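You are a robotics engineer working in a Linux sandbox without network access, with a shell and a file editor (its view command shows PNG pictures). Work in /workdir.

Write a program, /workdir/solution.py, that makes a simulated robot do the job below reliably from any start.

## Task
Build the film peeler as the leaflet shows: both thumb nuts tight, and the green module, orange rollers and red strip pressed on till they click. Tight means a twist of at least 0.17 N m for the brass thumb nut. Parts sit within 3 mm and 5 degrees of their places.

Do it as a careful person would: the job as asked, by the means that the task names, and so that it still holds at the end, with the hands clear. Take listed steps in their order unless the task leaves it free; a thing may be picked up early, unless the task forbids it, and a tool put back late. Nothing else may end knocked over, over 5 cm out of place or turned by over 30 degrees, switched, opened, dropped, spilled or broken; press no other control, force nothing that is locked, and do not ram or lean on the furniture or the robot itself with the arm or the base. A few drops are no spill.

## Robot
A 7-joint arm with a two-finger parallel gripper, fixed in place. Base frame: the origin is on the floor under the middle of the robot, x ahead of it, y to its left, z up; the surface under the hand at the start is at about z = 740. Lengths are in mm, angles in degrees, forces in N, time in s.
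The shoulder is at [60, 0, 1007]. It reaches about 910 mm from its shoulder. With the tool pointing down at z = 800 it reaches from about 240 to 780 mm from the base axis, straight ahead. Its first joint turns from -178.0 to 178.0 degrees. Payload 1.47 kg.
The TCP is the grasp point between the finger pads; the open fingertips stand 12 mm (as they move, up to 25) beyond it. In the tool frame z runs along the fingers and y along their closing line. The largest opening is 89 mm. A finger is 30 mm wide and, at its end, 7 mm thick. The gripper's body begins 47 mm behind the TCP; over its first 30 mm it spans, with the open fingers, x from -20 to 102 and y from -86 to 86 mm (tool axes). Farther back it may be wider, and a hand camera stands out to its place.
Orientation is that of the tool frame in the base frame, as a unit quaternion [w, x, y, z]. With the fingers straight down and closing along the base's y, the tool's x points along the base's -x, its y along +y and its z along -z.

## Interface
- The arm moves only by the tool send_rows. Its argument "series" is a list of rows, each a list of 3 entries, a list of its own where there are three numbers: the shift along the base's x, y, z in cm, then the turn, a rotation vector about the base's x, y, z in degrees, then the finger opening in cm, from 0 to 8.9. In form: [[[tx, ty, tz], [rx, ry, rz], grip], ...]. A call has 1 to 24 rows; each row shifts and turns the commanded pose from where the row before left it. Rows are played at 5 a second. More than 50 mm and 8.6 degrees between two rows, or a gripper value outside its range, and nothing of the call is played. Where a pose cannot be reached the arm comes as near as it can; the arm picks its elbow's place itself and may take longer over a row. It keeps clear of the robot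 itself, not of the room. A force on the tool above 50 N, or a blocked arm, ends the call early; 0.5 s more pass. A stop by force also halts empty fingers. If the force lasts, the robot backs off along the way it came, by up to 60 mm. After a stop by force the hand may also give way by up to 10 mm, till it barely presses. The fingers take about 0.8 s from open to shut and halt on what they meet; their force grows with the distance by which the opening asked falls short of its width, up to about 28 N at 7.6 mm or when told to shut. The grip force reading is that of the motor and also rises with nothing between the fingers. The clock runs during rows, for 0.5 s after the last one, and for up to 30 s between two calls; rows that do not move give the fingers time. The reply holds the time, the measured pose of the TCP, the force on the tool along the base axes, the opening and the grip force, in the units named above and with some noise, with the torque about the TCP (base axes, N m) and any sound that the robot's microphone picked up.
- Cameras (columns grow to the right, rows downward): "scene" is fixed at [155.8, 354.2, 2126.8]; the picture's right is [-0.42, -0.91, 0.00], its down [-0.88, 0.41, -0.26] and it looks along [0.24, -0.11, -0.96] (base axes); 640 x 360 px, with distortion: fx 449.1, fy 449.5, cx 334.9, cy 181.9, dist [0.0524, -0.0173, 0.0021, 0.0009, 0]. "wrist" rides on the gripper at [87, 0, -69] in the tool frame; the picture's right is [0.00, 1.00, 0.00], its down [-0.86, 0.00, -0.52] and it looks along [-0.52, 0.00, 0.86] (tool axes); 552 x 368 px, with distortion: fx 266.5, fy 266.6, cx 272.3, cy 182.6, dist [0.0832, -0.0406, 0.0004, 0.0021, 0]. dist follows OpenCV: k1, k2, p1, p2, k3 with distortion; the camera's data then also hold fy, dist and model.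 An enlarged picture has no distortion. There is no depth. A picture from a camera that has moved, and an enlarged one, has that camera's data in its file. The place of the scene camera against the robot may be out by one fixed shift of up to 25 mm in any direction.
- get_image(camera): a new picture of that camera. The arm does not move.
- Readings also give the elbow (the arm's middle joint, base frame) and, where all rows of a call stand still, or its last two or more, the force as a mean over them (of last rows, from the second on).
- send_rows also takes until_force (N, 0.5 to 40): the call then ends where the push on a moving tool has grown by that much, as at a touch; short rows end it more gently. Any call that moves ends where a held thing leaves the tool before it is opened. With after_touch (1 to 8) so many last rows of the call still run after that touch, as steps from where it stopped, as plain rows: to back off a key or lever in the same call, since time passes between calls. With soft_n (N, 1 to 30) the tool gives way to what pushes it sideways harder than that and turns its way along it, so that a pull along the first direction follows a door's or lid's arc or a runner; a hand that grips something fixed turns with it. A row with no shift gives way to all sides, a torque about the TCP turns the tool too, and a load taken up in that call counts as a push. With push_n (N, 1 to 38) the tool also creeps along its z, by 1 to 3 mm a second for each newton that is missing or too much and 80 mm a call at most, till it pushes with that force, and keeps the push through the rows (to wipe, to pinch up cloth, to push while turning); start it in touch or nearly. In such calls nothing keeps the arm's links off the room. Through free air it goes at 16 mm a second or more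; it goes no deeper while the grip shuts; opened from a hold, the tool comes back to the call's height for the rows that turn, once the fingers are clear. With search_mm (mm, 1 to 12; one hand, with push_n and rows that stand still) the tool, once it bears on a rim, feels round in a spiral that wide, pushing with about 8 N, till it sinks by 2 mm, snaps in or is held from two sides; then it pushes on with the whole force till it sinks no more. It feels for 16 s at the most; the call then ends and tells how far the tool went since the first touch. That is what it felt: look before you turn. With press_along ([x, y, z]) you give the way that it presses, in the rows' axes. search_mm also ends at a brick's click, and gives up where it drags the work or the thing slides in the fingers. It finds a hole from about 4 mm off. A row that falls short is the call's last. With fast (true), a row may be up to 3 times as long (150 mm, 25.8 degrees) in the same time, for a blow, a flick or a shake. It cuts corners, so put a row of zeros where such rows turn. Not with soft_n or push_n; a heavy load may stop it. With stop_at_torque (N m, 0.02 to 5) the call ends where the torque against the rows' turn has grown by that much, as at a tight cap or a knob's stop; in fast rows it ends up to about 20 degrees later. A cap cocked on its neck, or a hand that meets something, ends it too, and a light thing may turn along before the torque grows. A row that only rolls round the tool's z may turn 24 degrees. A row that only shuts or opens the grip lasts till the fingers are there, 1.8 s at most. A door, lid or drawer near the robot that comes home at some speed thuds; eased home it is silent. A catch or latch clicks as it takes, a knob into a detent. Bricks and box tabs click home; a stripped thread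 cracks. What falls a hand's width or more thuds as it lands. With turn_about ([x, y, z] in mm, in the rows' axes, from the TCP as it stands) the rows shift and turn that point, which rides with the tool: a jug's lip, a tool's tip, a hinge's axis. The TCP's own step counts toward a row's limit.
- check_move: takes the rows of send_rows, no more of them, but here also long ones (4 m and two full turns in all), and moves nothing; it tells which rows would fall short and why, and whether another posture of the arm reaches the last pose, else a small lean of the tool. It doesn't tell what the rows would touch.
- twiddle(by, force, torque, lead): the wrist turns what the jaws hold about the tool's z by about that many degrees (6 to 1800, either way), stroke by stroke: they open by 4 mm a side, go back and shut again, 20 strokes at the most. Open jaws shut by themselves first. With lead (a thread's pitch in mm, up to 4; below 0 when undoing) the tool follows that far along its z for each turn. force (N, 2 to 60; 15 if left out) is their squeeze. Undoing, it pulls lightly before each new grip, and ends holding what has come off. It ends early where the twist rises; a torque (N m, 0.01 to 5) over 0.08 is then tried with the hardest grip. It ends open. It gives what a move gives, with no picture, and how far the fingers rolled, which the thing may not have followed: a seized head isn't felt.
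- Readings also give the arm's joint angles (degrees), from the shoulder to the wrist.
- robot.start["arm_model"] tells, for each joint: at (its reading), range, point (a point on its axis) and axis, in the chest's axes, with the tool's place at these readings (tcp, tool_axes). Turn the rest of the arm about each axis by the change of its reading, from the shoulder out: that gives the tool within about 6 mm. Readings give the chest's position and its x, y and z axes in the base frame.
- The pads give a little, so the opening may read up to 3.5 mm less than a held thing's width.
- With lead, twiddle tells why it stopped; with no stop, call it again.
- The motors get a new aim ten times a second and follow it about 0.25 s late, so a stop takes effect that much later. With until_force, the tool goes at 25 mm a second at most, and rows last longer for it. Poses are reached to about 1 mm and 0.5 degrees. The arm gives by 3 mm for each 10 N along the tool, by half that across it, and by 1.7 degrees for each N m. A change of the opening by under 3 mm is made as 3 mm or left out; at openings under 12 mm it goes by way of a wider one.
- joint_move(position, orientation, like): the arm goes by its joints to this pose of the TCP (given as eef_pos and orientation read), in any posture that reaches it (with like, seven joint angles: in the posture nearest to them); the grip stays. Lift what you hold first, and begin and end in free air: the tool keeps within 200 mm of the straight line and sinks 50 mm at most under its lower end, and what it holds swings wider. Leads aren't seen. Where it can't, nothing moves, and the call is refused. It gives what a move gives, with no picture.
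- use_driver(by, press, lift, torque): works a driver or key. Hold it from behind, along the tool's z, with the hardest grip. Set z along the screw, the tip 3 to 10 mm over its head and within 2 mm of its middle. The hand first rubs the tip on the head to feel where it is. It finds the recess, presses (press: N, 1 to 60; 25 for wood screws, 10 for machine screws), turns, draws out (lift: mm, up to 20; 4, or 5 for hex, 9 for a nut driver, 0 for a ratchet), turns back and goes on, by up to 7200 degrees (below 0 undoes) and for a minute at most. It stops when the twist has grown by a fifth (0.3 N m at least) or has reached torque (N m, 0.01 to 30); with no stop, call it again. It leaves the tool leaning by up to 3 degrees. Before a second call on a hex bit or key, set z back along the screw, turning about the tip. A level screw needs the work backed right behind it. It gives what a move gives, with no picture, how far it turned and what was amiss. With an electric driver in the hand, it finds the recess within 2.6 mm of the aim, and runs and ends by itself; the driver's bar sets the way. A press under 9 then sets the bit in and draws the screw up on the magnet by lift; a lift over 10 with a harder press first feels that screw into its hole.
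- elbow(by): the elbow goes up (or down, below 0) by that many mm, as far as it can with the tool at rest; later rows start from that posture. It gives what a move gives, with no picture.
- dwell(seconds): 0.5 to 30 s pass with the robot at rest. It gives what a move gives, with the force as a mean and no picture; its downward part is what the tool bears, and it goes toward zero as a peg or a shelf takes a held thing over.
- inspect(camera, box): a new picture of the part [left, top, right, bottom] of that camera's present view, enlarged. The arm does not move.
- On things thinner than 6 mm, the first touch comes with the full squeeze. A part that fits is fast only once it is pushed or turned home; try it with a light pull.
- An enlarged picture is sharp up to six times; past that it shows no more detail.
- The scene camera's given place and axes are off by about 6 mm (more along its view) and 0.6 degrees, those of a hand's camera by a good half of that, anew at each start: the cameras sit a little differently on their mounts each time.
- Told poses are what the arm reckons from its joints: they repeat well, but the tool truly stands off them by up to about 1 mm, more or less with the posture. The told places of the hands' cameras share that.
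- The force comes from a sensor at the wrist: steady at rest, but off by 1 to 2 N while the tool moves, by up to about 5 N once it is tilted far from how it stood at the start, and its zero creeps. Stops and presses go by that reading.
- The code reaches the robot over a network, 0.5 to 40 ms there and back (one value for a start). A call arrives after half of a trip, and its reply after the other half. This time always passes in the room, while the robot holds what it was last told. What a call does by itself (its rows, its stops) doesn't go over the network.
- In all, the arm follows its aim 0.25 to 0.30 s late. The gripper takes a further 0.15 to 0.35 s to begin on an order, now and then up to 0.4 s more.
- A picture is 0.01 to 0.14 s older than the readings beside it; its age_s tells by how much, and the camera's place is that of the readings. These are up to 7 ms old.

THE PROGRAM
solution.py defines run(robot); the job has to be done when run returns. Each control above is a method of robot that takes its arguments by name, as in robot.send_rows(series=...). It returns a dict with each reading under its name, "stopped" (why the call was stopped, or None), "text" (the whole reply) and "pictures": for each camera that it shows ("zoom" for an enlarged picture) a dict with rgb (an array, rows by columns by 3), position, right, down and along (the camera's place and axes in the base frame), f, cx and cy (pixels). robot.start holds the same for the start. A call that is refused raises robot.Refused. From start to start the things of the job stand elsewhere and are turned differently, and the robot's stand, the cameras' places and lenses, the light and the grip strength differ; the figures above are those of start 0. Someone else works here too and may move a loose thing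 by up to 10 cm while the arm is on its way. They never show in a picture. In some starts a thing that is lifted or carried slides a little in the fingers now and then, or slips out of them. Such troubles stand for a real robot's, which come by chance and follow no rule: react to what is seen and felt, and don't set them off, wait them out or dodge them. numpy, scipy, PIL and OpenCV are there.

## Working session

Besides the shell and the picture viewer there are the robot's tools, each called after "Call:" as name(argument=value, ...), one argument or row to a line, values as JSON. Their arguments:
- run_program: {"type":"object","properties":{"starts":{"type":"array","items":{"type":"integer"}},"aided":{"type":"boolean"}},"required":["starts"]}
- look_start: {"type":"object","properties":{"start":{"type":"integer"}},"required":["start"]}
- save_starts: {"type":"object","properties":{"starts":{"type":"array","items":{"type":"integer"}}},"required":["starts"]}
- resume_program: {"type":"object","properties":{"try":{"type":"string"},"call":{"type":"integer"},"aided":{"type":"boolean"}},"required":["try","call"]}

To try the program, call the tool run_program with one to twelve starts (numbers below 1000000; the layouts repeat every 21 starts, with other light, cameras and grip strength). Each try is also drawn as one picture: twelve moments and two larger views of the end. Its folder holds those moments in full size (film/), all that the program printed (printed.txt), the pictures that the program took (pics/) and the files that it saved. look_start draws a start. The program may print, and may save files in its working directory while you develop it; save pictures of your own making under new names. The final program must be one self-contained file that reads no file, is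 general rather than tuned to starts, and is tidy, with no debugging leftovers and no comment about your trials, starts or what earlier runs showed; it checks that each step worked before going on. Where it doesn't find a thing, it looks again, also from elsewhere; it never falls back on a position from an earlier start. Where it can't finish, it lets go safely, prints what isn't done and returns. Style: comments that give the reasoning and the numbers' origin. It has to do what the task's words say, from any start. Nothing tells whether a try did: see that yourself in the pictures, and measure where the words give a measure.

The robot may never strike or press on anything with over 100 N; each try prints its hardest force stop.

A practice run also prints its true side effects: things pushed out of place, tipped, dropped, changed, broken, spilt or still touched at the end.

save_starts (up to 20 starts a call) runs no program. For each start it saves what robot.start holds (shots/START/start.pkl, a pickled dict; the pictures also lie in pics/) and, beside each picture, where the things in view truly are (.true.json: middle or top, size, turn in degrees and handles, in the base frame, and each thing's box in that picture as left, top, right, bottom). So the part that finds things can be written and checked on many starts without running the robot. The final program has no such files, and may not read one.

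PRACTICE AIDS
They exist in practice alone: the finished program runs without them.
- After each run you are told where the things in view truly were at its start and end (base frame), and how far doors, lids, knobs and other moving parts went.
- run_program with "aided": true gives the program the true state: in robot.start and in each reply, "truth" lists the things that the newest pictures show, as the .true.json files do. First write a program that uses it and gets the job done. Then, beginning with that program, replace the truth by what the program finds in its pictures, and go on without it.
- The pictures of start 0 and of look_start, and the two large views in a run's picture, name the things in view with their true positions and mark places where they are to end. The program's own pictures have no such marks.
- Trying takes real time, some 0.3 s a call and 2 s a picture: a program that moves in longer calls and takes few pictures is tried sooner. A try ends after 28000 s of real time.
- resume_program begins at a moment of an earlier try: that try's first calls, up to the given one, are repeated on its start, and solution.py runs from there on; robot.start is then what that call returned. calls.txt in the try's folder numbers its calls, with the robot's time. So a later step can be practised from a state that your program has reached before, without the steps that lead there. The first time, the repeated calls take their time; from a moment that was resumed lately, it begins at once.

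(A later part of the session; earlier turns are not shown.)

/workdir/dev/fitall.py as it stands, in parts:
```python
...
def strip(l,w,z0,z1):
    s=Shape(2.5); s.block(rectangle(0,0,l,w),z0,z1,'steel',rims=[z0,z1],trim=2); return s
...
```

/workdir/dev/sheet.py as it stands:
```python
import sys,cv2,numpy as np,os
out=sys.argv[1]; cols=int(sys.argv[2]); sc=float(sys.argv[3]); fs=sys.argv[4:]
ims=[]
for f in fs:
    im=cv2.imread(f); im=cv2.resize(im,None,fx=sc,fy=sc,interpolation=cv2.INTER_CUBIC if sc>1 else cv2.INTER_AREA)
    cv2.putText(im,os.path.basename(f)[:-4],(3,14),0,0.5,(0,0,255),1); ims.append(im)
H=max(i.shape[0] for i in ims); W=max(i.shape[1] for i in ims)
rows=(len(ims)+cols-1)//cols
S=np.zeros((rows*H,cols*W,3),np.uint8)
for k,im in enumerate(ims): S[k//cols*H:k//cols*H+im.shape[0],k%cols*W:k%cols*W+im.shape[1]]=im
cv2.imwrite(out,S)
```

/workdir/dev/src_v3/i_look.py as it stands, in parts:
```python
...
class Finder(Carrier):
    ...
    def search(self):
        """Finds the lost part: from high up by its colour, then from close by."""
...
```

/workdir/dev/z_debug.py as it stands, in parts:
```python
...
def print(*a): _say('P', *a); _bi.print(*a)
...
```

View /workdir/pics/s.png

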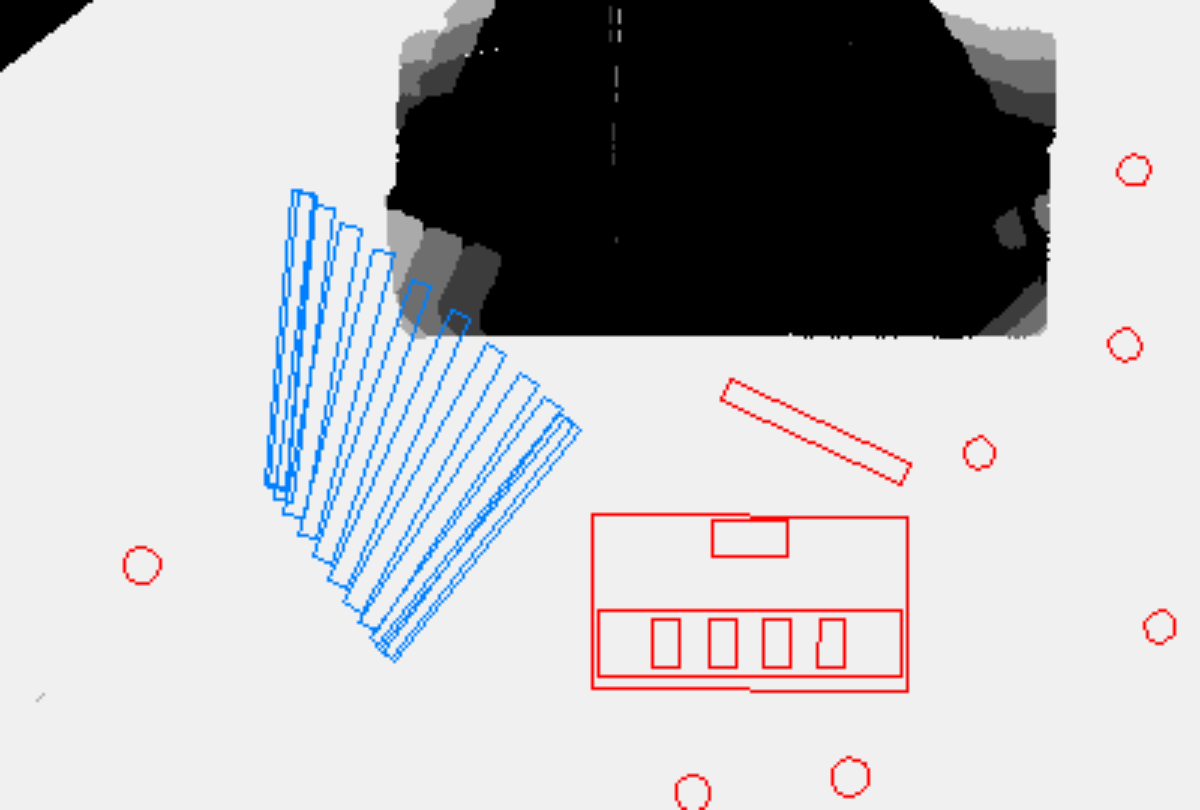

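```bash
cd /workdir; for s in 13 17; do f=runs/014_start$s/log.txt; n=$(grep -n 'STOP' $f | grep -v 'touch\|it sank\|twist at\|left the tool' | head -1 | cut -d: -f1); echo == $s; sed -n "$((n-14)),$((n+16))p" $f | grep -v 'get_image\|inspect\|^N    c' | cut -c1-330; done
```

```text
== 13
 #387 send8 t957 {'until_force': 3} [731.8, 21.3, 766.6] F [0.4, 0.8, 0.2] g 21.6 j [4, 54, -3, 70, 3, 57, -2]  
 #388 send2 t958  [731.8, 21.3, 766.6] F [0.5, 0.8, 0.0] g 14.0 j [4, 54, -3, 70, 3, 56, -2]  
INSERT red strip
 #389 send21 t963  [652.7, 170.0, 849.0] F [0.5, 0.5, -0.2] g 14.0 j [4, 36, 16, 88, -11, 58, -67]  
  fit red strip [ 1.09 -0.15  0.   -0.    0.    0.  ] score 0.91 n86 l0
  fit base [-0.   -0.24  0.09  0.   -0.   -0.01] score 1.00 n104 l0
 #392 send2 t964  [652.9, 171.5, 842.8] F [0.5, 0.8, 0.0] g 14.0 j [4, 37, 16, 88, -11, 57, -67]  
 #393 send10 t967 {'until_force': 3} [652.5, 171.0, 833.4] F [0.1, 0.5, 0.2] g 14.0 j [4, 37, 16, 88, -12, 56, -67]  
 #394 send3 t968 {'until_force': 4} [652.4, 171.1, 833.3] F [0.0, 0.6, 0.5] g 14.0 j [4, 37, 16, 88, -12, 56, -67] STOP row 3: touch 
N    lowered 0.55
 #395 send8 t970 {'until_force': 12} [652.5, 171.1, 833.3] F [-0.3, 0.6, 0.9] g 14.0 j [4, 37, 16, 88, -12, 56, -67] STOP row 8: touch 
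 #396 send11 t973 {'until_force': 20} [652.7, 171.1, 833.1] F [-7.4, -2.8, 16.9] g 14.0 j [4, 37, 16, 88, -12, 56, -67]  
 #397 send15 t977 {'until_force': 30} [652.6, 170.9, 830.5] F [-4.0, -0.6, 3.9] g 14.0 j [4, 38, 16, 88, -12, 56, -67] STOP row 15: the force on the tool passed its limit at 50 N (the readings are from after the stop) ['heard: snap', 'stops so far: 1, the hardest at 50 N']
N    home -2.25
 #398 send2 t979  [652.5, 170.9, 830.5] F [0.2, 0.7, 0.2] g 20.5 j [4, 38, 16, 88, -12, 56, -67]  ['stops so far: 1, the hardest at 50 N']
 #399 send4 t980  [653.0, 171.1, 874.7] F [0.1, 0.9, 0.1] g 20.5 j [4, 34, 16, 86, -11, 61, -68]  ['stops so far: 1, the hardest at 50 N']
  fit red strip [-0.54 -0.1  -1.03  0.11 -0.03  0.06] score 0.91 n114 l0
P The film peeler is built.
 #402 send5 t982  [652.6, 171.7, 963.7] F [0.5, 0.7, -0.2] g 20.5 j [4, 31, 17, 77, -9, 74, -69]  ['stops so far: 1, the hardest at 50 N']
real 2755 cpu 45
== 17
INSERT red strip
 #439 send15 t1103  [602.0, 220.6, 851.3] F [-0.2, -0.7, 0.7] g 13.9 j [16, 29, 7, 98, -4, 54, -66]  
  fit red strip [-0.56 -0.11  0.    0.   -0.    0.45] score 0.95 n88 l0
  fit base [-0.   -0.37  0.01  0.   -0.    0.01] score 1.00 n102 l0
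 #442 send2 t1104  [601.7, 220.5, 844.1] F [0.3, -0.7, 0.8] g 13.9 j [16, 30, 7, 98, -4, 53, -65]  
 #443 send10 t1107 {'until_force': 3} [602.0, 220.5, 836.8] F [0.8, 0.2, 0.7] g 13.9 j [16, 30, 7, 98, -4, 52, -65] STOP row 10: touch 
N    lowered 2.93
 #444 send6 t1124 {'push_n': 30, 'search_mm': 2} [602.0, 220.7, 834.3] F [-1.5, 5.0, 6.7] g 13.9 j [16, 30, 8, 98, -5, 52, -66]  ['the tool went since the first touch: [-0.2, 0.1, -0.1]']
N    searched 0.43
 #445 send8 t1127 {'until_force': 12} [602.2, 220.6, 834.3] F [-0.8, 0.2, 2.2] g 13.9 j [16, 30, 8, 98, -5, 52, -65] STOP row 8: touch 
 #446 send11 t1130 {'until_force': 20} [602.4, 220.8, 834.3] F [-1.1, -0.6, 2.3] g 13.9 j [16, 31, 8, 98, -5, 52, -65] STOP row 11: touch 
 #447 send15 t1133 {'until_force': 30} [602.8, 221.1, 834.1] F [-13.2, -5.8, 25.8] g 13.9 j [16, 31, 8, 98, -5, 52, -65]  
 #448 send18 t1136 {'until_force': 36} [602.3, 221.3, 831.8] F [-4.4, -2.4, 5.2] g 13.9 j [16, 31, 8, 98, -5, 52, -65] STOP row 12: the force on the tool passed its limit at 50 N (the readings are from after the stop) ['heard: snap', 'stops so far: 1, the hardest at 50 N']
N    home -2.07
 #449 send2 t1138  [602.2, 221.3, 831.7] F [0.2, -0.8, 0.9] g 20.5 j [16, 31, 8, 98, -5, 51, -65]  ['stops so far: 1, the hardest at 50 N']
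 #450 send4 t1139  [603.5, 221.8, 876.4] F [0.1, -0.5, 1.1] g 20.5 j [15, 28, 8, 96, -4, 57, -65]  ['stops so far: 1, the hardest at 50 N']
  fit red strip [-0.47  0.19 -0.55 -0.5   0.12  0.05] score 0.85 n114 l0
P The film peeler is built.
 #453 send5 t1141  [603.0, 221.9, 964.6] F [0.3, -1.0, 0.8] g 20.5 j [15, 23, 9, 87, -4, 70, -66]  ['stops so far: 1, the hardest at 50 N']
real 3086 cpu 51
```

```bash
cd /workdir; cat > dev/ins.py <<'E'
"ins.py RUNGLOB kind : compact insertion records"
import re,glob,sys
for f in sorted(glob.glob(f'/workdir/runs/{sys.argv[1]}/log.txt')):
    cur=None
    for l in open(f):
        if l.startswith('INSERT'): cur=[f.split('/')[-2][4:]] if sys.argv[2] in l else None; z0=None; continue
        if cur is None: continue
        m=re.match(r" #(\d+) (\w+) t\d+ (\{.*?\})? ?\[(.*?)\] F \[(.*?)\]",l)
        if m:
            z=float(m.group(4).split(',')[2]); F=[float(v) for v in m.group(5).split(',')]
            if len(cur)==1: cur.append('#'+m.group(1))
            o=m.group(3)
            if o:
                o=eval(o); s='u%g'%o['until_force'] if 'until_force' in o else 'P%g/%s'%(o['push_n'],o.get('search_mm')) if 'push_n' in o else 'tw%g'%o['by']
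                w=re.search(r'first touch: (\[.*?\])',l)
                cur.append(s+('T' if 'STOP' in l else '')+('[F%.0f,%.0f,%.0f]'%tuple(F) if max(map(abs,F))>5 else '')+('*' if 'snap' in l else '')+(w.group(1).replace(' ','') if w else ''))
            elif F[2]>3: cur.append('mv[F%.0f]'%F[2])
        elif l.startswith('N    '): cur.append(l.split()[1][0]+l.split()[2]) if l.split()[1]!='c' else 0
        elif l.startswith('  fit') and 'base' not in l:
            v=re.search(r'\[(.*?)\] score (\S+)',l); cur.append('f(%s|%s)'%(','.join('%.1f'%float(x) for x in v.group(1).split()).replace('-0.0','0').replace('0.0','0'),v.group(2)))
        if l.startswith(('choose','P ','SEARCH','LOOK')): print(' '.join(cur), l[:50].strip() if l[0]!='c' else ''); cur=None
E
python3 dev/ins.py '014*' strip; python3 dev/ins.py '014*' module
```

```text
start1 #419 f(1.8,0.6,0,0,0,-0.8|0.82) f(1.6,0.6,-0.2,0.1,0.5,-0.8|0.87) f(0,0,0,0.1,0,0|0.87) u3T l0.56 u12[F-3,-2,12] u20T* h-1.05 f(-0.9,0.1,-1.1,-0.3,-0.3,0|0.85) P The film peeler is built.
start12 #392 f(-4.0,0,0,0,0,-0.2|0.60) f(-3.8,-0.5,0.4,-2.7,-0.8,-0.3|0.57) f(-0.1,0.1,0,-0.2,0,0.2|0.60) u3T l8.24 P30/2[F-0,2,8][0.3,-2.3,-0.9] s6.95 P30/3[F0,-1,7][0.0,-3.1,-0.9] s5.96 u9 f(3.1,0.1,0,0,0,-0.2|0.85) f(3.2,0.1,0.2,0.3,-0.6,-0.2|0.82) f(0.5,0.1,-0.3,-0.1,-0.1,0|0.77) u3T l2.4 u12[F-4,2,9] u20T* h-1.9 f(-0.6,-0.2,-1.9,0.2,-0.7,-0.1|0.78) P The film peeler is built.
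start13 #389 f(1.1,-0.1,0,0,0,0|0.91) u3 u4T l0.55 u12T u20[F-7,-3,17] u30T* h-2.25 f(-0.5,-0.1,-1.0,0.1,0,0.1|0.91) P The film peeler is built.
start14 #396 f(-0.8,-0.9,0,0,0,0.8|0.83) u3T l5.83 P30/2T*[-0.7,-0.1,-1.9] s0.64 h0.64 f(-0.3,-0.7,1.4,1.9,0.4,-0.5|0.90) P The film peeler is built.
start15 #387 f(-3.2,0.1,0,0,0,-0.4|0.66) f(-3.2,-0.3,0.1,-2.7,-0.7,-0.5|0.64) f(0.2,-0.1,0,-0.3,0.1,0|0.64) u3T l7.26 P30/2T*[0.6,3.1,-7.9] s-0.86 h-0.86 f(-0.9,-0.5,-1.6,-1.2,-0.6,0|0.90) P The film peeler is built.
start16 #391 f(-0.9,0.7,0,0,0,0.2|0.68) u3T l5.39 P30/2T*[-0.4,-0.3,-1.3] s-0.12 h-0.12 f(-0.9,0.5,-0.9,-1.0,0.2,0.3|0.49) LOOK_ROUND [ 552.53 -230.32  810.58]
start17 #439 f(-0.6,-0.1,0,0,0,0.5|0.95) u3T l2.93 P30/2[F-2,5,7][-0.2,0.1,-0.1] s0.43 u12T u20T u30[F-13,-6,26] u36T[F-4,-2,5]* h-2.07 f(-0.5,0.2,-0.6,-0.5,0.1,0.1|0.85) P The film peeler is built.
start18 #345 f(-0.9,0.4,0,0,0,0.2|0.57) f(0.6,0.7,-0.4,2.1,0.8,0|0.73) f(0,0,-0.1,0.1,0,0|0.72) u3T l4.15 P30/2[F2,-0,7][0.0,-0.2,-1.1] s-0.46 u12T u20T u30T* h-1.86 f(-0.4,0.5,-1.0,0.4,0.4,0.1|0.82) P The film peeler is built.
start19 #452 f(-1.4,0.6,0,0,0,-0.1|0.72) f(-1.3,0.6,-0.4,0.1,0.2,-0.1|0.72) f(0,0,0,0.1,0,0|0.72) u3T l3.67 P30/2[F-4,0,6][0.0,-0.5,-0.5] s-0.03 u12T u20T u30T* h-1.43 f(0,0.1,-2.6,0,-0.8,0|0.62) P The film peeler is built.
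start2 #368 f(-1.0,-0.1,0,0,0,-0.2|0.92) u3 u4T l0.8 u12T u20T u30[F-13,-3,26]* h-0.7 f(0.1,-0.1,-0.4,-2.1,0.8,0.1|0.96) P The film peeler is built.
start6 #450 f(-4.9,0.4,0,0,0,-0.1|0.49) f(-3.9,-0.7,-2.8,-5.0,-0.7,-0.1|0.73) f(0.4,0,-0.2,-0.1,0.2,0|0.78) u3T l8.09 P30/2T*[0.3,4.3,-8.6] s-0.92 h-0.92 f(-0.4,-0.1,-1.0,0.1,0,0|0.90) P The film peeler is built.
start1 #49 f(0.7,0.1,0,0,0,-0.3|0.89) u3T l7.47 P30/2T*[0.0,0.1,-6.2] s-0.62 h-0.62 f(0.1,0,0.2,-0.4,-0.1,0|0.97) 
start12 #47 f(0.2,0.6,0,0,0,-0.1|0.79) u3T l6.44 P30/2T*[-0.1,0.0,-6.1] s-0.56 h-0.56 f(0.3,0,-0.2,-0.4,0.2,0.4|0.98) 
start13 #47 f(0,0.5,0,0,0,0|0.74) u3T l8.19 P30/2T*[-0.3,-0.1,-6.4] s0.0 h0.0 f(0.1,-0.6,-0.2,-0.2,0.2,-0.3|0.95) 
start14 #47 f(-0.7,1.5,0,0,0,0.2|0.78) f(-0.8,0.8,-0.4,-1.3,0.3,-0.1|0.95) f(0,0,0,0,0,-0.1|0.95) u3T l6.33 P30/2T*[0.4,-0.2,-6.0] s-0.57 h-0.57 f(0.1,-0.2,0.2,-0.2,0.3,0.3|0.96) 
start15 #47 f(0.7,1.1,0,0,0,-0.2|0.66) f(0.6,0.2,-0.6,-1.6,-0.3,0.2|0.87) f(0,0,0,0,-0.1,0.1|0.87) u3T l7.14 P30/2T*[0.1,-0.1,-7.9] s-1.16 h-1.16 f(0,-0.2,-0.1,-0.1,0,-0.3|0.95) 
start16 #51 f(0.4,1.2,0,0,0,0|0.64) f(0.4,0.3,-0.6,-1.5,-0.1,-0.2|0.89) f(0,0,0,0,0.1,-0.1|0.90) u3T l7.13 P30/2T*[0.1,-0.2,-6.7] s-0.88 h-0.88 f(0.1,-0.5,-0.2,-0.1,0.1,-0.1|0.98) 
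start17 #48 f(0,0.8,0,0,0,0.4|0.88) u3T l7.94 P30/2T*[0.1,0.0,-6.0] s-0.36 h-0.36 f(0.4,0,0.3,-0.4,0.3,-0.5|0.96) 
start18 #47 f(0.6,0.1,0,0,0,0.1|0.82) u3T l6.97 P30/2T*[0.1,0.0,-6.0] s-0.13 h-0.13 f(0,0,0.1,-0.4,0,-0.3|0.95) 
start19 #47 f(0.4,0.6,0,0,0,0.1|0.70) u3T l6.89 P30/2T*[-0.1,0.0,-5.8] s0.09 h0.09 f(0.1,-0.4,-0.1,-0.6,0.1,-0.5|0.98) 
start2 #47 f(0,0.9,0,0,0,0.1|0.90) u3T l7.05 P30/2T*[0.1,0.1,-6.1] s-0.45 h-0.45 f(0,-0.2,0.1,-0.3,0,-0.3|0.97) 
start4 #47 f(0.5,0.6,0,0,0,0|0.81) u3T l6.31 P30/2T*[-0.4,0.0,-6.1] s-0.88 h-0.88 f(0.2,-0.2,-0.7,-0.2,0.2,0|0.96) 
start6 #78 f(0.3,0.6,0,0,0,0.3|0.79) u3T l6.66 P30/2T*[0.1,0.0,-6.1] s-0.34 h-0.34 f(0.3,-0.2,0,-0.3,0.2,-0.4|0.96) 
```

```bash
cd /workdir; python3 dev/ins.py '014*' orange | sed 's/start//'
```

```text
1 #331 f(0.7,-0.3,0,0,0,0|0.78) u3T l2.86 P30/2T*[-1.1,-0.2,-4.5] s-1.49 h-1.49 f(-0.1,0.1,0.2,0.3,0,0|0.85) 
1 #347 f(0.9,-0.1,0,0,0,0|0.73) u3T l3.61 P30/2T*[-1.2,0.1,-5.1] s-1.06 h-1.06 f(-0.1,0,0.2,0.3,-0.2,0|0.87) 
1 #363 P Setback: the arm was stopped in row 8: the held
1 #384 f(0.9,-0.2,0,0,0,0|0.78) u3T l2.41 u12T u20T* h-1.28 f(0.7,0.6,-0.1,0.2,0,0|0.87) 
1 #401 f(0.8,-0.1,0,0,0,0|0.83) u3T l2.76 P30/2[F-3,1,7][0.3,-0.1,-0.1] s-0.12 u12T* h-1.42 f(0.1,0.7,0.1,-0.7,-0.3,0|0.87) 
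12 #322 f(0.4,-0.6,0,0,0,0|0.63) u3T l2.85 P30/2T*[-1.0,-0.5,-4.2] s-1.3 h-1.3 f(0.2,0.4,-0.2,0.6,0.1,0|0.82) 
12 #338 f(0.2,-0.2,0,0,0,0|0.79) u3T l2.72 P30/2[F2,0,6][-0.6,-0.6,0.0] s0.17 u12T* h-1.02 f(-0.1,0.3,-0.6,-0.2,0.3,0|0.81) 
12 #356 f(0.4,-0.4,0,0,0,0|0.62) u3T l0.79 u12T u20T* h-1.01 f(0.8,0.7,-0.5,0,0.2,0|0.88) 
12 #374 f(0.3,-0.1,0,0,0,0|0.87) u3T l0.89 u12T u20T* h-0.68 f(0.8,0.7,-0.1,-0.3,0.3,0|0.88) 
13 #308 f(0,-0.7,0,0,0,0|0.73) u3T l2.83 P30/2T*[-0.3,-0.2,-4.4] s-1.62 h-1.62 f(-0.1,0.2,-0.1,0.4,0.2,0|0.89) 
13 #324 f(-0.5,-0.5,0,0,0,0|0.70) u3T l3.28 P30/2T*[-1.9,-0.2,-5.5] s-2.06 h-2.06 f(0.3,-0.1,-0.2,-0.1,0.2,0|0.82) 
13 #340 f(-0.1,-0.5,0,0,0,0|0.75) mv[F5] u3T l10.88 P30/2[F1,-1,10][-0.4,0.2,-0.8] s9.92 P30/3T[-3.9,-4.9,-5.4] s4.46 u9 f(0.1,-0.2,0,0,0,0|0.48) f(0.1,1.1,0.6,2.5,-0.1,0|0.83) f(0,0,0,0,0,0|0.85) u3T l3.29 P30/2T*[-0.9,-0.3,-4.1] s-0.74 h-0.74 f(0.1,0.4,-0.5,-0.5,0.1,0|0.85) 
13 #363 f(-0.2,-0.3,0,0,0,0|0.82) u3T l3.73 P30/2T*[-0.4,-0.3,-4.0] s-0.95 h-0.95 f(0.7,0.6,-0.2,-0.6,0.5,0|0.86) 
14 #322 f(-0.8,-0.1,0,0,0,0|0.82) u3T l2.6 P30/2T*[-0.3,-0.2,-3.9] s-1.16 h-1.16 f(-0.4,0.2,-0.2,-0.1,0.3,0|0.82) 
14 #338 f(-0.9,-0.1,0,0,0,0|0.78) mv[F6] u3T l11.3 P30/2[F-5,0,9][0.1,-0.3,-0.8] s10.32 P30/3T[-2.5,-2.9,-5.4] s4.82 u9 f(0,-0.3,0,0,0,0|0.68) u3T l0.2 u12T u20T* h-0.99 f(-0.4,0.9,-0.5,0,0.1,0|0.87) 
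14 #362 f(-0.7,-0.3,0,0,0,0|0.83) u3T l2.37 u12T* h-1.82 f(0.5,0.4,-0.8,-0.3,0.3,0|0.86) 
14 #378 f(-0.6,-0.8,0,0,0,0|0.78) u3T l2.36 u12T u20T* h-1.94 f(0.1,0.7,-0.2,0.2,0.3,0|0.85) 
15 #316 f(0.7,0.1,0,0,0,0|0.69) u3T l0.38 u12T u20T* h-1.01 f(-0.1,0.8,-0.5,0.2,0,0|0.89) 
15 #333 f(0.6,0.5,0,0,0,0|0.81) u3 u4T l0.02 u12T u20T* h-1.06 f(-0.4,0.8,-0.2,0.6,0,0|0.86) 
15 #351 f(0.8,0.2,0,0,0,0|0.56) f(1.2,0.4,0.1,0.6,-2.3,0|0.81) f(0,0,0,0,-0.1,0|0.80) u3 u4T l-0.04 u12T u20T* h-1.14 f(-0.2,0.6,-0.7,-0.3,-0.4,0|0.82) 
15 #369 f(0.6,0.3,0,0,0,0|0.73) u3T l2.83 P30/2[F-1,0,7][0.2,-0.2,-0.1] s0.15 u12T* h-1.04 f(-0.2,0.4,0.3,0,0,0|0.82) 
16 #311 f(0.6,0.5,0,0,0,0|0.70) u3T l3.59 P30/2[F4,1,6][-0.3,-0.4,-0.1] s0.63 u12T* h-0.37 f(0,-0.1,0.7,1.0,0.1,0|0.76) 
16 #328 f(0.5,0.6,0,0,0,0|0.75) u3T l2.97 P30/2T*[-0.5,0.3,-4.0] s-1.26 h-1.26 f(-0.4,0.2,-0.3,0.2,0.2,0|0.82) 
16 #344 f(0.7,-0.1,0,0,0,0|0.63) u3 u4T l0.2 u12T u20T* h-1.19 f(0.3,0.9,-0.8,-0.5,0.3,0|0.90) 
16 #373 f(0.5,0.5,0,0,0,0|0.69) u3 u4T l0.48 u12T u20T* h-0.7 f(0.5,0.5,-0.6,0.5,0.2,0|0.88) 
17 #370 f(0.1,0.3,0,0,0,0|0.80) u3 u4T l0.55 u12T u20T* h-0.84 f(-0.2,0.2,0.2,-0.2,0.2,0|0.82) 
17 #388 f(-0.1,0.5,0,0,0,0|0.88) u3T l0.34 u12T u20T* h-1.05 f(-0.1,0.6,-0.6,-0.2,0.4,0|0.85) 
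17 #405 f(0.1,0.4,0,0,0,0|0.93) u3T l2.35 u12[F-4,-3,9] u20[F-10,-6,24]* h-1.73 f(0.3,0.6,-0.6,0.4,0.1,0|0.82) 
17 #422 f(-0.1,0.2,0,0,0,0|0.90) u3T l2.79 P30/2[F2,1,8][-0.3,-0.7,-0.1] s0.03 u12T* h-1.16 f(0.1,1.0,-0.5,0,0.2,0|0.85) 
18 #278 f(0.6,-0.9,0,0,0,0|0.63) u3T l3.02 P30/2T*[-0.8,-0.3,-4.2] s-2.26 h-2.26 f(-0.1,0.4,-0.6,0.5,0,0|0.81) 
18 #294 f(0.6,-0.7,0,0,0,0|0.71) u3T l2.97 P30/2T*[-1.0,-0.6,-4.3] s-1.58 h-1.58 f(-0.1,0.9,-0.7,0.4,-0.1,0|0.87) 
18 #310 f(0.8,-0.7,0,0,0,0|0.73) u3T l3.01 P30/2[F-2,2,7][0.6,-0.2,0.0] s0.21 u12T* h-0.78 f(-0.2,0.9,-1.1,0.3,0,0|0.76) 
18 #328 f(0.8,-0.6,0,0,0,0|0.73) u3T l0.78 u12T u20T* h-1.11 f(-0.1,1.0,-0.9,0.7,-0.2,0|0.86) 
19 #381 f(0.7,0.3,0,0,0,0|0.83) u3T l4.23 P30/2[F4,-2,8][-0.4,0.1,-0.1] s0.69 u12T* h-0.21 f(0,0.3,-0.1,-0.1,0.5,0|0.78) 
19 #398 f(0.6,0.1,0,0,0,0|0.68) u3T l0.64 u12T u20T* h-1.16 f(0.1,0.6,-0.2,0,0.2,0|0.88) 
19 #415 f(0.8,-0.2,0,0,0,0|0.61) u3 u4T l0.35 u12T u20T* h-1.63 f(0.1,0.6,-0.6,-0.1,0.2,0|0.89) 
19 #434 f(0.6,-0.4,0,0,0,0|0.89) u3T l2.98 P30/2[F1,-2,7][-0.7,0.3,-0.1] s0.34 u12T* h-0.66 f(0.3,1.0,-0.3,0.1,0.1,0|0.93) 
2 #301 f(0,-0.7,0,0,0,0|0.87) u3T l2.9 P30/2T*[-0.3,0.1,-4.3] s-1.37 h-1.37 f(0.1,0.2,0.2,-0.3,0,0|0.85) 
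2 #317 f(0.3,-0.5,0,0,0,0|0.80) u3T l0.69 u12T u20T* h-0.89 f(-0.1,0.9,-0.5,0.1,0.1,0|0.87) 
2 #334 f(0.1,0.1,0,0,0,0|0.93) u3T l2.98 P30/2T*[-0.6,-1.0,-4.4] s-1.17 h-1.17 f(0.6,0.1,0.1,0,0.3,0|0.82) 
2 #351 f(0,-0.3,0,0,0,0|0.85) u3T l3.57 P30/2T*[-0.3,-0.9,-4.9] s-1.51 h-1.51 f(1.1,-0.1,0.5,-0.2,0.3,0|0.78) 
4 #308 f(0.6,-0.3,0,0,0,0|0.85) u3T l3.07 P30/2T*[-0.9,-0.3,-4.8] s-1.58 h-1.58 f(-0.2,0.1,0.1,0.4,0.2,0|0.88) 
4 #324 f(0.6,-0.9,0,0,0,0|0.65) mv[F5] u3T l10.61 P30/2T[-9.3,-3.6,-7.2] s3.21 P30/3T*[6.2,3.5,-5.7] s-2.36 h-2.36 f(-0.8,0.7,0.7,-0.7,-0.1,0|0.82) 
4 #390 f(0.7,-0.3,0,0,0,0|0.79) u3 u4T l-0.04 u12T u20T* h-1.34 f(-0.5,0.7,-0.7,0.1,0,0|0.87) 
6 #379 f(0.5,0,0,0,0,0|0.86) u3 u4T l0.45 u12T u20T* h-0.95 f(0.2,0.4,-0.1,-0.3,0.4,0|0.82) 
6 #397 f(0.4,-0.2,0,0,0,0|0.81) u3 u4T l0.19 u12T u20T* h-1.41 f(0.2,0.4,-0.1,-0.4,0,0|0.87) 
6 #415 f(0.3,-0.4,0,0,0,0|0.84) u3T l2.94 P30/2T*[0.1,-1.0,-4.5] s-1.54 h-1.54 f(0.7,0.6,0,-0.3,0.1,0|0.86) 
6 #432 f(0.4,-0.3,0,0,0,0|0.83) u3T l3.0 P30/2[F1,2,5][0.1,-0.6,0.0] s0.24 u12T* h-0.97 f(0,1.0,0,0.3,0.1,0|0.87) 
```

```bash
cd /workdir; grep -n -B2 -A14 'def press\|def seat\b' dev/src_v2/*.py | cut -d- -f3- | head -60; grep -h "push_n" runs/012_*/log.txt | grep -v search | cut -c1-220 | head -8;  python3 dev/sheet.py pics/s.png 3 0.8 runs/014_start12/fit_0394_strip.jpg runs/014_start12/fit_040*_strip.jpg runs/014_start15/fit_0389_strip.jpg runs/014_start6/fit_0452_strip.jpg runs/014_start13/fit_0391_strip.jpg
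```

```text
        raise Trouble(f"the {kind.name} does not go down on to its place")

dev/src_v2/g_job.py:284:    def press(self, clicks):
        """Pushes the held part home, no harder than it takes to click."""
        for force in (12, 20, 30, 36):
            if self.arm.clicks > clicks:
                return
            self.arm.feel(raised(self.arm.aim, -3 - force / 2.5), force, 1)
        if self.arm.clicks == clicks:
            raise Trouble(f"the {self.held.kind.name} does not click")

    def tighten(self, seat):
        for _ in range(6):
            reply = self.arm.call("twiddle", by=1800, force=15, torque=0.24, lead=2.0)
            note("   twiddled", round(self.height(seat), 2))
            if reply["stopped"]:
                break[ WARN:0@0.016] global loadsave.cpp:275 findDecoder imread_('runs/014_start12/fit_0394_strip.jpg'): can't open/read file: check file path/integrity
Traceback (most recent call last):
  File "/workdir/dev/sheet.py", line 5, in <module>
    im=cv2.imread(f); im=cv2.resize(im,None,fx=sc,fy=sc,interpolation=cv2.INTER_CUBIC if sc>1 else cv2.INTER_AREA)
                         ~~~~~~~~~~^^^^^^^^^^^^^^^^^^^^^^^^^^^^^^^^^^^^^^^^^^^^^^^^^^^^^^^^^^^^^^^^^^^^^^^^^^^^^^^
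cv2.error: OpenCV(4.12.0) /io/opencv/modules/imgproc/src/resize.cpp:4208: error: (-215:Assertion failed) !ssize.empty() in function 'resize'
```

View /workdir/pics/s.png

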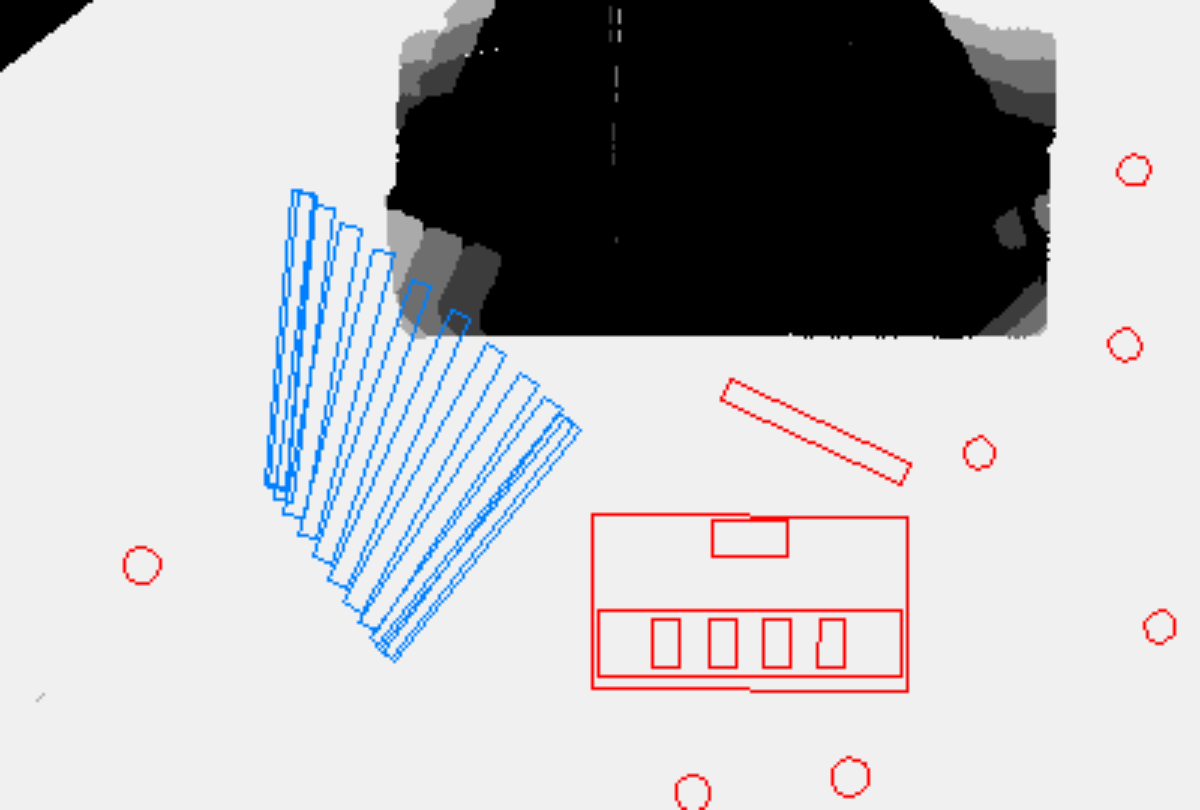

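```bash
cd /workdir; f() { ls runs/014_start$1/fit_*_strip.jpg; }; f 12; python3 dev/sheet.py pics/s.png 3 0.8 $(f 12 | head -4) $(f 15 | sed -n 2p) $(f 13 | tail -2| head -1)
```

```text
runs/014_start12/fit_0388_strip.jpg
runs/014_start12/fit_0395_strip.jpg
runs/014_start12/fit_0402_strip.jpg
runs/014_start12/fit_0410_strip.jpg
```

View /workdir/pics/s.png

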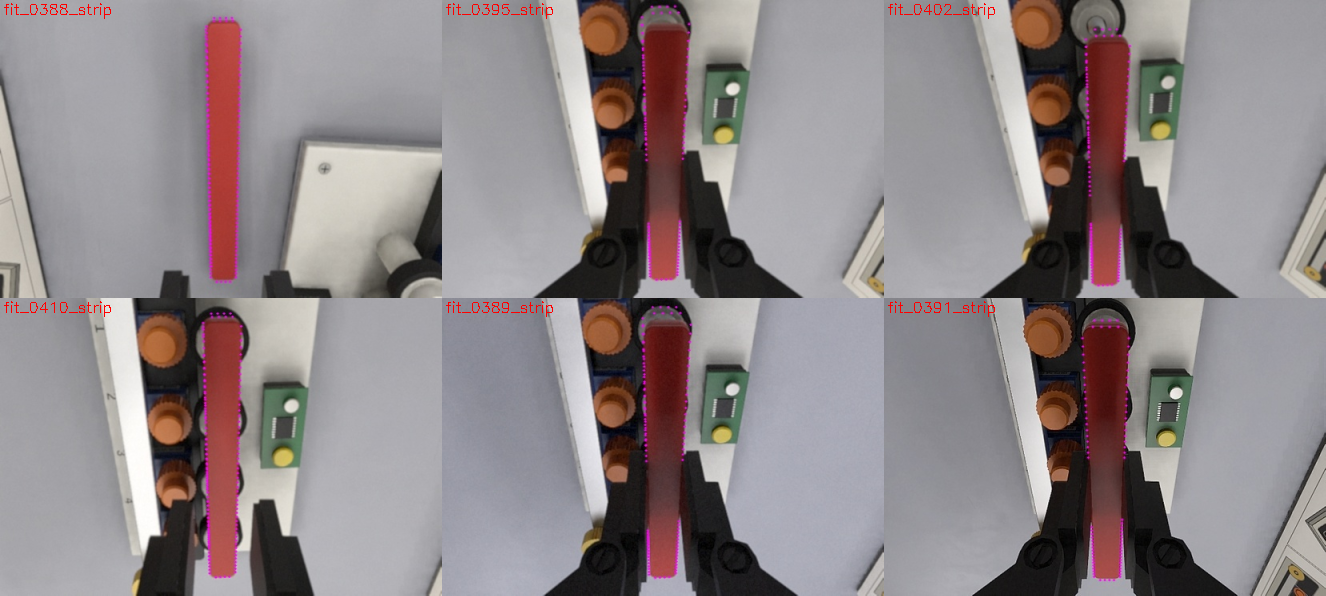

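```bash
cd /workdir; python3 dev/ins.py '014*' bar | sed 's/start//'; echo; python3 dev/ins.py '014*' frame | sed 's/start//'; echo;  python3 dev/ins.py '014*' nut | sed 's/start//'
```

```text
1 #176 P Setback: the arm was stopped in row 10: the held
1 #197 f(-0.4,0.6,0,0,0,-0.3|0.80) u3T l18.41 P8/2[F-2,3,5][-0.3,-0.5,0.0] s2.81 h2.81 f(0.4,0.1,-4.1,-0.1,-3.1,0|0.94) 
12 #178 f(-0.9,0.1,0,0,0,0|0.69) u3 u4T l5.23 h5.23 f(-0.2,-0.3,1.9,-2.0,1.4,0|0.99) 
13 #156 f(0.1,0,0,0,0,0.2|0.75) u3 u4T l1.9 h1.9 f(0.2,0,-4.7,-2.2,-2.3,0|0.96) 
14 #192 f(-0.1,-0.9,0,0,0,0.5|0.79) u3T l16.86 P8/2[F-1,-1,8][-1.6,-1.2,-0.9] s0.97 h0.97 f(0.2,-1.3,-2.7,-0.8,-1.4,0.9|0.97) 
15 #156 f(-1.0,0,0,0,0,-0.2|0.53) f(-1.9,-1.3,6.7,-4.2,4.0,-0.2|0.82) f(0,0,0.1,-0.1,0,0|0.81) mv[F7] u3T l27.05 P8/2T[-2.2,1.0,-17.5] s9.17 P8/3T[-1.0,-0.2,-0.5] s8.47 u9 f(-8.2,0.2,0,0,0,-0.8|0.56) f(-3.9,0.8,-2.3,1.2,-0.3,-0.9|0.65) f(-2.4,0,-0.2,0.1,-0.8,-0.1|0.64) u3T l23.9 P8/2T[-3.0,-3.6,-9.7] s13.59 P8/3T[3.7,-8.1,-7.2] s6.55 u9 f(4.1,0.2,0,0,0,0.5|0.53) f(8.4,1.1,-5.5,0.8,-2.2,0.6|0.76) f(0.2,0,-0.1,-0.1,0,0|0.77) u3 u4T l0.2 h0.2 f(0.2,0.3,-2.0,0.5,-1.1,0.1|0.96) 
16 #178 f(-0.2,0.4,0,0,0,-0.1|0.75) u3 u4T l2.77 h2.77 f(0.4,-0.1,6.2,1.8,-2.0,-0.1|0.88) LOOK_ROUND [ 510.32 -230.34  783.7 ]
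17 #178 f(-1.9,-0.3,0,0,0,-0.1|0.75) f(8.4,-0.2,-2.3,-0.5,1.8,0|0.84) f(2.5,-0.1,-0.6,-0.3,0.4,0|0.86) u3T l20.48 P8/2T[0.7,-1.5,-11.2] s6.8 P8/3[F-1,1,6][1.2,3.3,-0.9] s5.79 h5.79 f(0,3.4,7.0,-2.1,5.1,1.5|0.78) LOOK_ROUND [559.76 220.25 784.1 ]
17 #217 f(-0.6,-0.3,0,0,0,-0.2|0.74) u3 u4T l1.15 h1.15 f(-0.1,0,-2.0,-2.5,-0.8,0|0.97) 
18 #155 f(0.6,0.5,0,0,0,0.1|0.66) u3 u4T l2.62 h2.62 f(-0.2,0.1,0.6,1.3,0.4,0|0.97) 
19 #178 f(0.2,0.5,0,0,0,-0.5|0.55) f(0.5,0.9,11.8,-4.6,-2.9,-0.4|0.70) f(0.1,0,1.8,-0.6,-1.2,0.1|0.82) u3T l19.98 P8/2[F-2,-1,9][-0.3,-0.1,-2.7] s15.87 P8/3T[0.2,0.2,-0.1] s15.74 u9 f(2.3,-0.2,0,0,0,-0.2|0.53) f(-0.2,-0.3,-2.9,-0.2,-4.9,-0.1|0.70) f(0,0,-0.2,0,0,0|0.67) u3T l21.56 P8/2T[-0.3,-1.2,-7.0] s11.77 P8/3T[-2.5,-0.3,-0.7] s10.91 u9 f(12.6,-0.2,0,0,0,-0.3|0.52) f(-0.2,-0.2,-3.4,0.2,-2.0,-0.3|0.68) f(0,0,-0.9,0,0.7,0|0.67) u3T l14.18 P8/2[F-2,1,7][-0.3,-0.9,-4.6] s7.36 P8/3T[-1.1,0.0,0.0] s7.35 u9 P Setback: the clamp bar does not go down on to it
19 #217 f(0.1,0.5,0,0,0,-0.2|0.67) u3T l18.34 P8/2[F-1,-6,9][-0.7,-0.1,-0.9] s0.83 h0.83 f(0.3,0.7,4.1,-0.8,-0.1,0.1|0.80) LOOK_ROUND [508.47 -31.25 783.89]
2 #166 f(-0.1,-0.5,0,0,0,-0.3|0.78) u3 u4T l0.95 h0.95 f(0.6,-0.3,-1.2,-2.0,-0.3,0|0.94) 
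4 #161 f(-0.1,0.2,0,0,0,0|0.74) u3 u4T l1.32 h1.32 f(0.1,0.4,-0.4,-1.6,0.1,0|1.00) 
6 #227 f(-2.3,0.2,0,0,0,0|0.72) f(-1.0,-0.1,-1.6,-1.3,-0.2,-0.1|0.79) f(0,-0.3,0.2,-3.0,0.1,0.1|0.85) u3T l18.08 P8/2[F-2,6,6][-0.1,-0.2,-0.1] s0.2 h0.2 f(-0.1,0,-0.1,0,0.1,0.1|1.00) 

1 #82 f(0.7,0.2,0,0,0,-0.3|0.85) u3 u4T l-0.56 h-0.56 f(0.2,0.4,-0.5,-0.2,-0.1,0|0.95) 
12 #64 f(0.2,-0.3,0,0,0,-0.2|0.61) u3 u4T l-0.18 h-0.18 f(0,0,-1.1,0.2,0,-0.1|0.86) 
13 #73 f(-0.2,0.2,0,0,0,0.2|0.78) u3 u4T l0.05 h0.05 f(-0.2,-0.3,-0.5,-0.1,0.1,0.1|0.94) 
14 #74 f(-0.7,1.3,0,0,0,0.7|0.79) f(-0.8,0.9,-0.4,-0.4,-0.2,0.8|0.85) f(0,0,0,0,0,0|0.85) u3 u4T l-0.25 h-0.25 f(-0.4,0.1,-0.5,0,0.1,0|0.93) 
15 #63 f(0.3,0,0,0,0,-0.3|0.62) u3 u4T l-0.41 h-0.41 f(0,0.1,-0.6,0,0,0|0.93) 
16 #85 f(0,-0.1,0,0,0,0.3|0.46) f(0.6,-0.9,-1.4,0.2,0.2,0|0.73) f(0,0,0,0,0,0|0.73) u3 u4T l-0.61 h-0.61 f(-0.2,-0.3,-0.6,0.2,0,0|0.83) 
17 #75 f(0,0,0,0,0,0.3|0.67) u3 u4T l0.04 h0.04 f(-0.5,-0.3,-0.4,0,0.1,0|0.94) 
18 #63 f(0.4,-0.7,0,0,0,0|0.58) f(0.5,-1.0,-0.5,0.5,-0.1,-0.1|0.69) f(0,0,0,0,0,0|0.68) u3 u4T l-0.5 h-0.5 f(-0.1,0.2,-0.9,0.3,-0.1,0.2|0.84) 
19 #73 f(0.3,-0.2,0,0,0,-0.2|0.63) u3 u4T l-0.13 h-0.13 f(-0.6,-0.3,-0.9,0.1,0,-0.2|0.89) 
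2 #63 f(-0.1,0.1,0,0,0,0.1|0.70) u3 u4T l0.2 h0.2 f(0.5,-0.5,-0.4,0.1,0,0.2|0.93) 
4 #64 f(0.4,0.6,0,0,0,-0.2|0.66) u3 u4T l0.24 h0.24 f(-0.4,0.3,-0.5,0.2,0,0.1|0.94) 
6 #95 f(-1.9,1.5,0,0,0,0.3|0.47) f(0.2,-0.6,-3.6,0.8,0,0.2|0.86) f(0,0,0,0,0,0|0.86) u3 u4T l28.01 P8/2[F8,3,6][-2.0,-0.9,-0.5] s-0.98 h-0.98 f(0.5,-0.1,0,-1.8,-3.9,3.3|0.17) LOOK_ROUND [520.61 270.36 767.81]
6 #133 f(0.2,-0.2,0,0,0,0.1|0.78) u3 u4T l0.03 h0.03 f(0,0,-0.9,0.3,0,0.1|0.92) 

1 #213 f(0.8,-0.3,0,0,0,0|0.91) u3T l10.06 P8/2[F-3,-3,8][0.1,0.0,-1.1] s4.07 tw1800 tw1800 tw1800T tw90T h-1.82 f(0.2,-0.1,0,0.4,0.9,0|0.88) 
1 #243 f(0.7,0.2,0,0,0,0|0.91) u3T l5.57 tw1800 tw1800 tw1800T tw1800T tw90T h1.08 f(0,-1.3,2.1,0.5,-0.8,0|0.72) 
12 #197 f(0.3,-0.1,0,0,0,0|0.78) u3T l5.97 tw1800 tw1800 tw1800T tw90T h2.88 f(0.6,0.1,-0.5,1.0,0.4,0|0.91) 
12 #228 f(0.2,-0.1,0,0,0,0|0.76) u3T l10.29 P8/2[F-1,1,8][0.2,0.0,-1.4] s3.99 tw1800 tw1800 tw1800T tw90T h2.09 f(0.4,0.2,-0.3,1.5,0.1,0|0.72) 
13 #192 f(-0.1,-0.2,0,0,0,0|0.81) u3T l10.77 P8/2T[-1.0,-0.2,-5.3] s5.37 tw1800 tw1800 tw1800T tw90T h1.67 f(0.2,-0.3,-0.1,0.7,1.4,0|0.86) 
13 #222 f(0,-0.4,0,0,0,0|0.86) u3T l5.78 tw1800 tw1800 tw1800T tw90T h-0.21 f(0.3,0.7,0.4,0.3,0,0|0.81) 
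14 #208 f(-0.7,-0.6,0,0,0,0|0.75) u3T l9.83 P8/2[F-4,-5,8][0.1,0.0,-0.7] s4.93 tw1800 tw1800 tw1800T tw90T h0.63 f(0,0.1,-0.2,0.6,1.1,0|0.89) 
14 #238 f(-0.7,0.2,0,0,0,0|0.81) u3T l5.41 tw1800 tw1800 tw1800T tw90T h1.12 f(0.8,0.5,-0.2,0.4,0.2,0|0.81) 
15 #197 f(0.6,0.2,0,0,0,0|0.96) u3T l5.82 tw1800 tw1800 tw1800T tw90T h-0.08 f(-0.2,0.4,0.3,1.2,0.1,0|0.79) 
15 #228 f(0.4,0.6,0,0,0,0|0.74) u3T l5.45 tw1800 tw1800 tw1800T tw1800T tw90T h-1.95 f(-0.1,-1.0,1.0,1.2,-1.3,0|0.86) 
16 #206 f(0.2,-0.2,0,0,0,0|0.89) u3T l6.12 tw1800 tw1800 tw1800T tw90T h-1.87 f(0.4,-0.6,-0.3,1.2,-0.7,0|0.82) 
16 #225 f(0.4,0.3,0,0,0,0|0.72) u3T l5.4 tw1800 tw1800 tw1800T tw90T h0.4 f(-1.2,-1.0,-0.7,-0.3,-1.4,0|0.79) 
17 #233 f(-0.1,0.3,0,0,0,0|0.95) u3T l5.5 tw1800 tw1800 tw1800T tw90T h-0.09 f(0.2,-0.1,0.1,0.2,1.8,0|0.79) 
17 #264 f(0.1,0.4,0,0,0,0|0.81) u3T l5.46 tw1800 tw1800 tw1800T tw90T h-1.35 f(0.7,-1.1,0.7,0.8,0.3,0|0.62) 
18 #171 f(0.3,-0.6,0,0,0,0|0.90) u3T l10.5 P8/2[F-2,-1,8][-0.4,-0.3,-5.8] s4.51 tw1800 tw1800 tw1800T tw90T h-2.98 f(0.2,0,-0.7,0.7,1.1,0|0.84) 
18 #191 f(0.6,-0.2,0,0,0,0|1.00) u3T l10.26 P8/2[F1,2,6][0.0,0.0,-0.3] s5.36 tw1800 tw1800 tw1800T tw90T h0.26 f(-0.2,0.3,-0.2,0.9,-0.6,0|0.88) 
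19 #243 f(0.5,0.6,0,0,0,0|0.69) u3T l11.25 P8/2[F-1,-4,8][0.0,0.0,-1.5] s4.85 tw1800 tw1800 tw1800T tw90T h-1.86 f(1.4,-2.2,0.5,1.8,-0.2,0|0.88) 
19 #263 f(0.4,-0.1,0,0,0,0|0.90) u3T l10.53 P8/2[F-2,0,8][0.2,0.0,-0.5] s5.13 tw1800 tw1800 tw1800T tw90T h-2.56 f(-0.2,-1.0,-0.3,0.4,-0.8,0|0.82) 
2 #183 f(-0.1,-0.3,0,0,0,0|1.00) u3T l5.14 tw1800 tw1800 tw1800T tw90T h-2.66 f(0.2,1.1,0.7,0.5,-0.1,0|0.68) 
2 #212 f(-0.1,-0.5,0,0,0,0|0.79) u3 u4T l5.05 tw1800 tw1800 tw1800T tw1800T tw90T h-2.15 f(0.7,-0.6,1.6,0.9,0.1,0|0.74) 
4 #178 f(0.4,-0.3,0,0,0,0|0.93) u3T l6.45 tw1800 tw1800 tw1800T tw90T h1.85 f(-0.1,0.4,0.6,0.6,1.0,0|0.88) 
4 #207 f(0.6,-0.5,0,0,0,0|1.00) u3T l9.81 P8/2[F-6,-4,10][0.1,0.0,-0.6] s4.91 tw1800 tw1800 tw1800T tw1800T tw90T h-2.59 f(0.6,-0.5,0.6,0.1,-0.6,0|0.84) 
6 #243 f(0.2,0,0,0,0,0|0.98) u3T l5.63 tw1800 tw1800 tw1800T tw90T h1.67 f(0.6,0.3,0.2,0.8,0.3,0|0.96) 
6 #262 P Setback: the arm was stopped in row 15: the held
6 #283 f(0.1,-0.1,0,0,0,0|0.80) u3T l5.34 tw1800 tw1800 tw1800T tw90T h-2.15 f(0.1,0.1,0,0.8,-0.5,0|0.84) 
```

```bash
cd /workdir; f() { ls runs/014_start$1/fit_*_bar.jpg; }; f 15 | xargs -n1 basename | xargs; f 17| xargs -n1 basename | xargs; f 19| xargs -n1 basename | xargs; python3 dev/sheet.py pics/s.png 3 0.8 $(f 15 | sed -n 2,4p) $(f 17 | sed -n 3,4p) $(f 13 | sed -n 2p) $(f 19 | sed -n 3,5p)
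```

```text
fit_0142_bar.jpg fit_0152_bar.jpg fit_0159_bar.jpg fit_0166_bar.jpg fit_0173_bar.jpg fit_0180_bar.jpg
fit_0164_bar.jpg fit_0174_bar.jpg fit_0180_bar.jpg fit_0188_bar.jpg fit_0202_bar.jpg fit_0213_bar.jpg fit_0219_bar.jpg fit_0226_bar.jpg
fit_0174_bar.jpg fit_0181_bar.jpg fit_0188_bar.jpg fit_0195_bar.jpg fit_0213_bar.jpg fit_0219_bar.jpg fit_0226_bar.jpg
```

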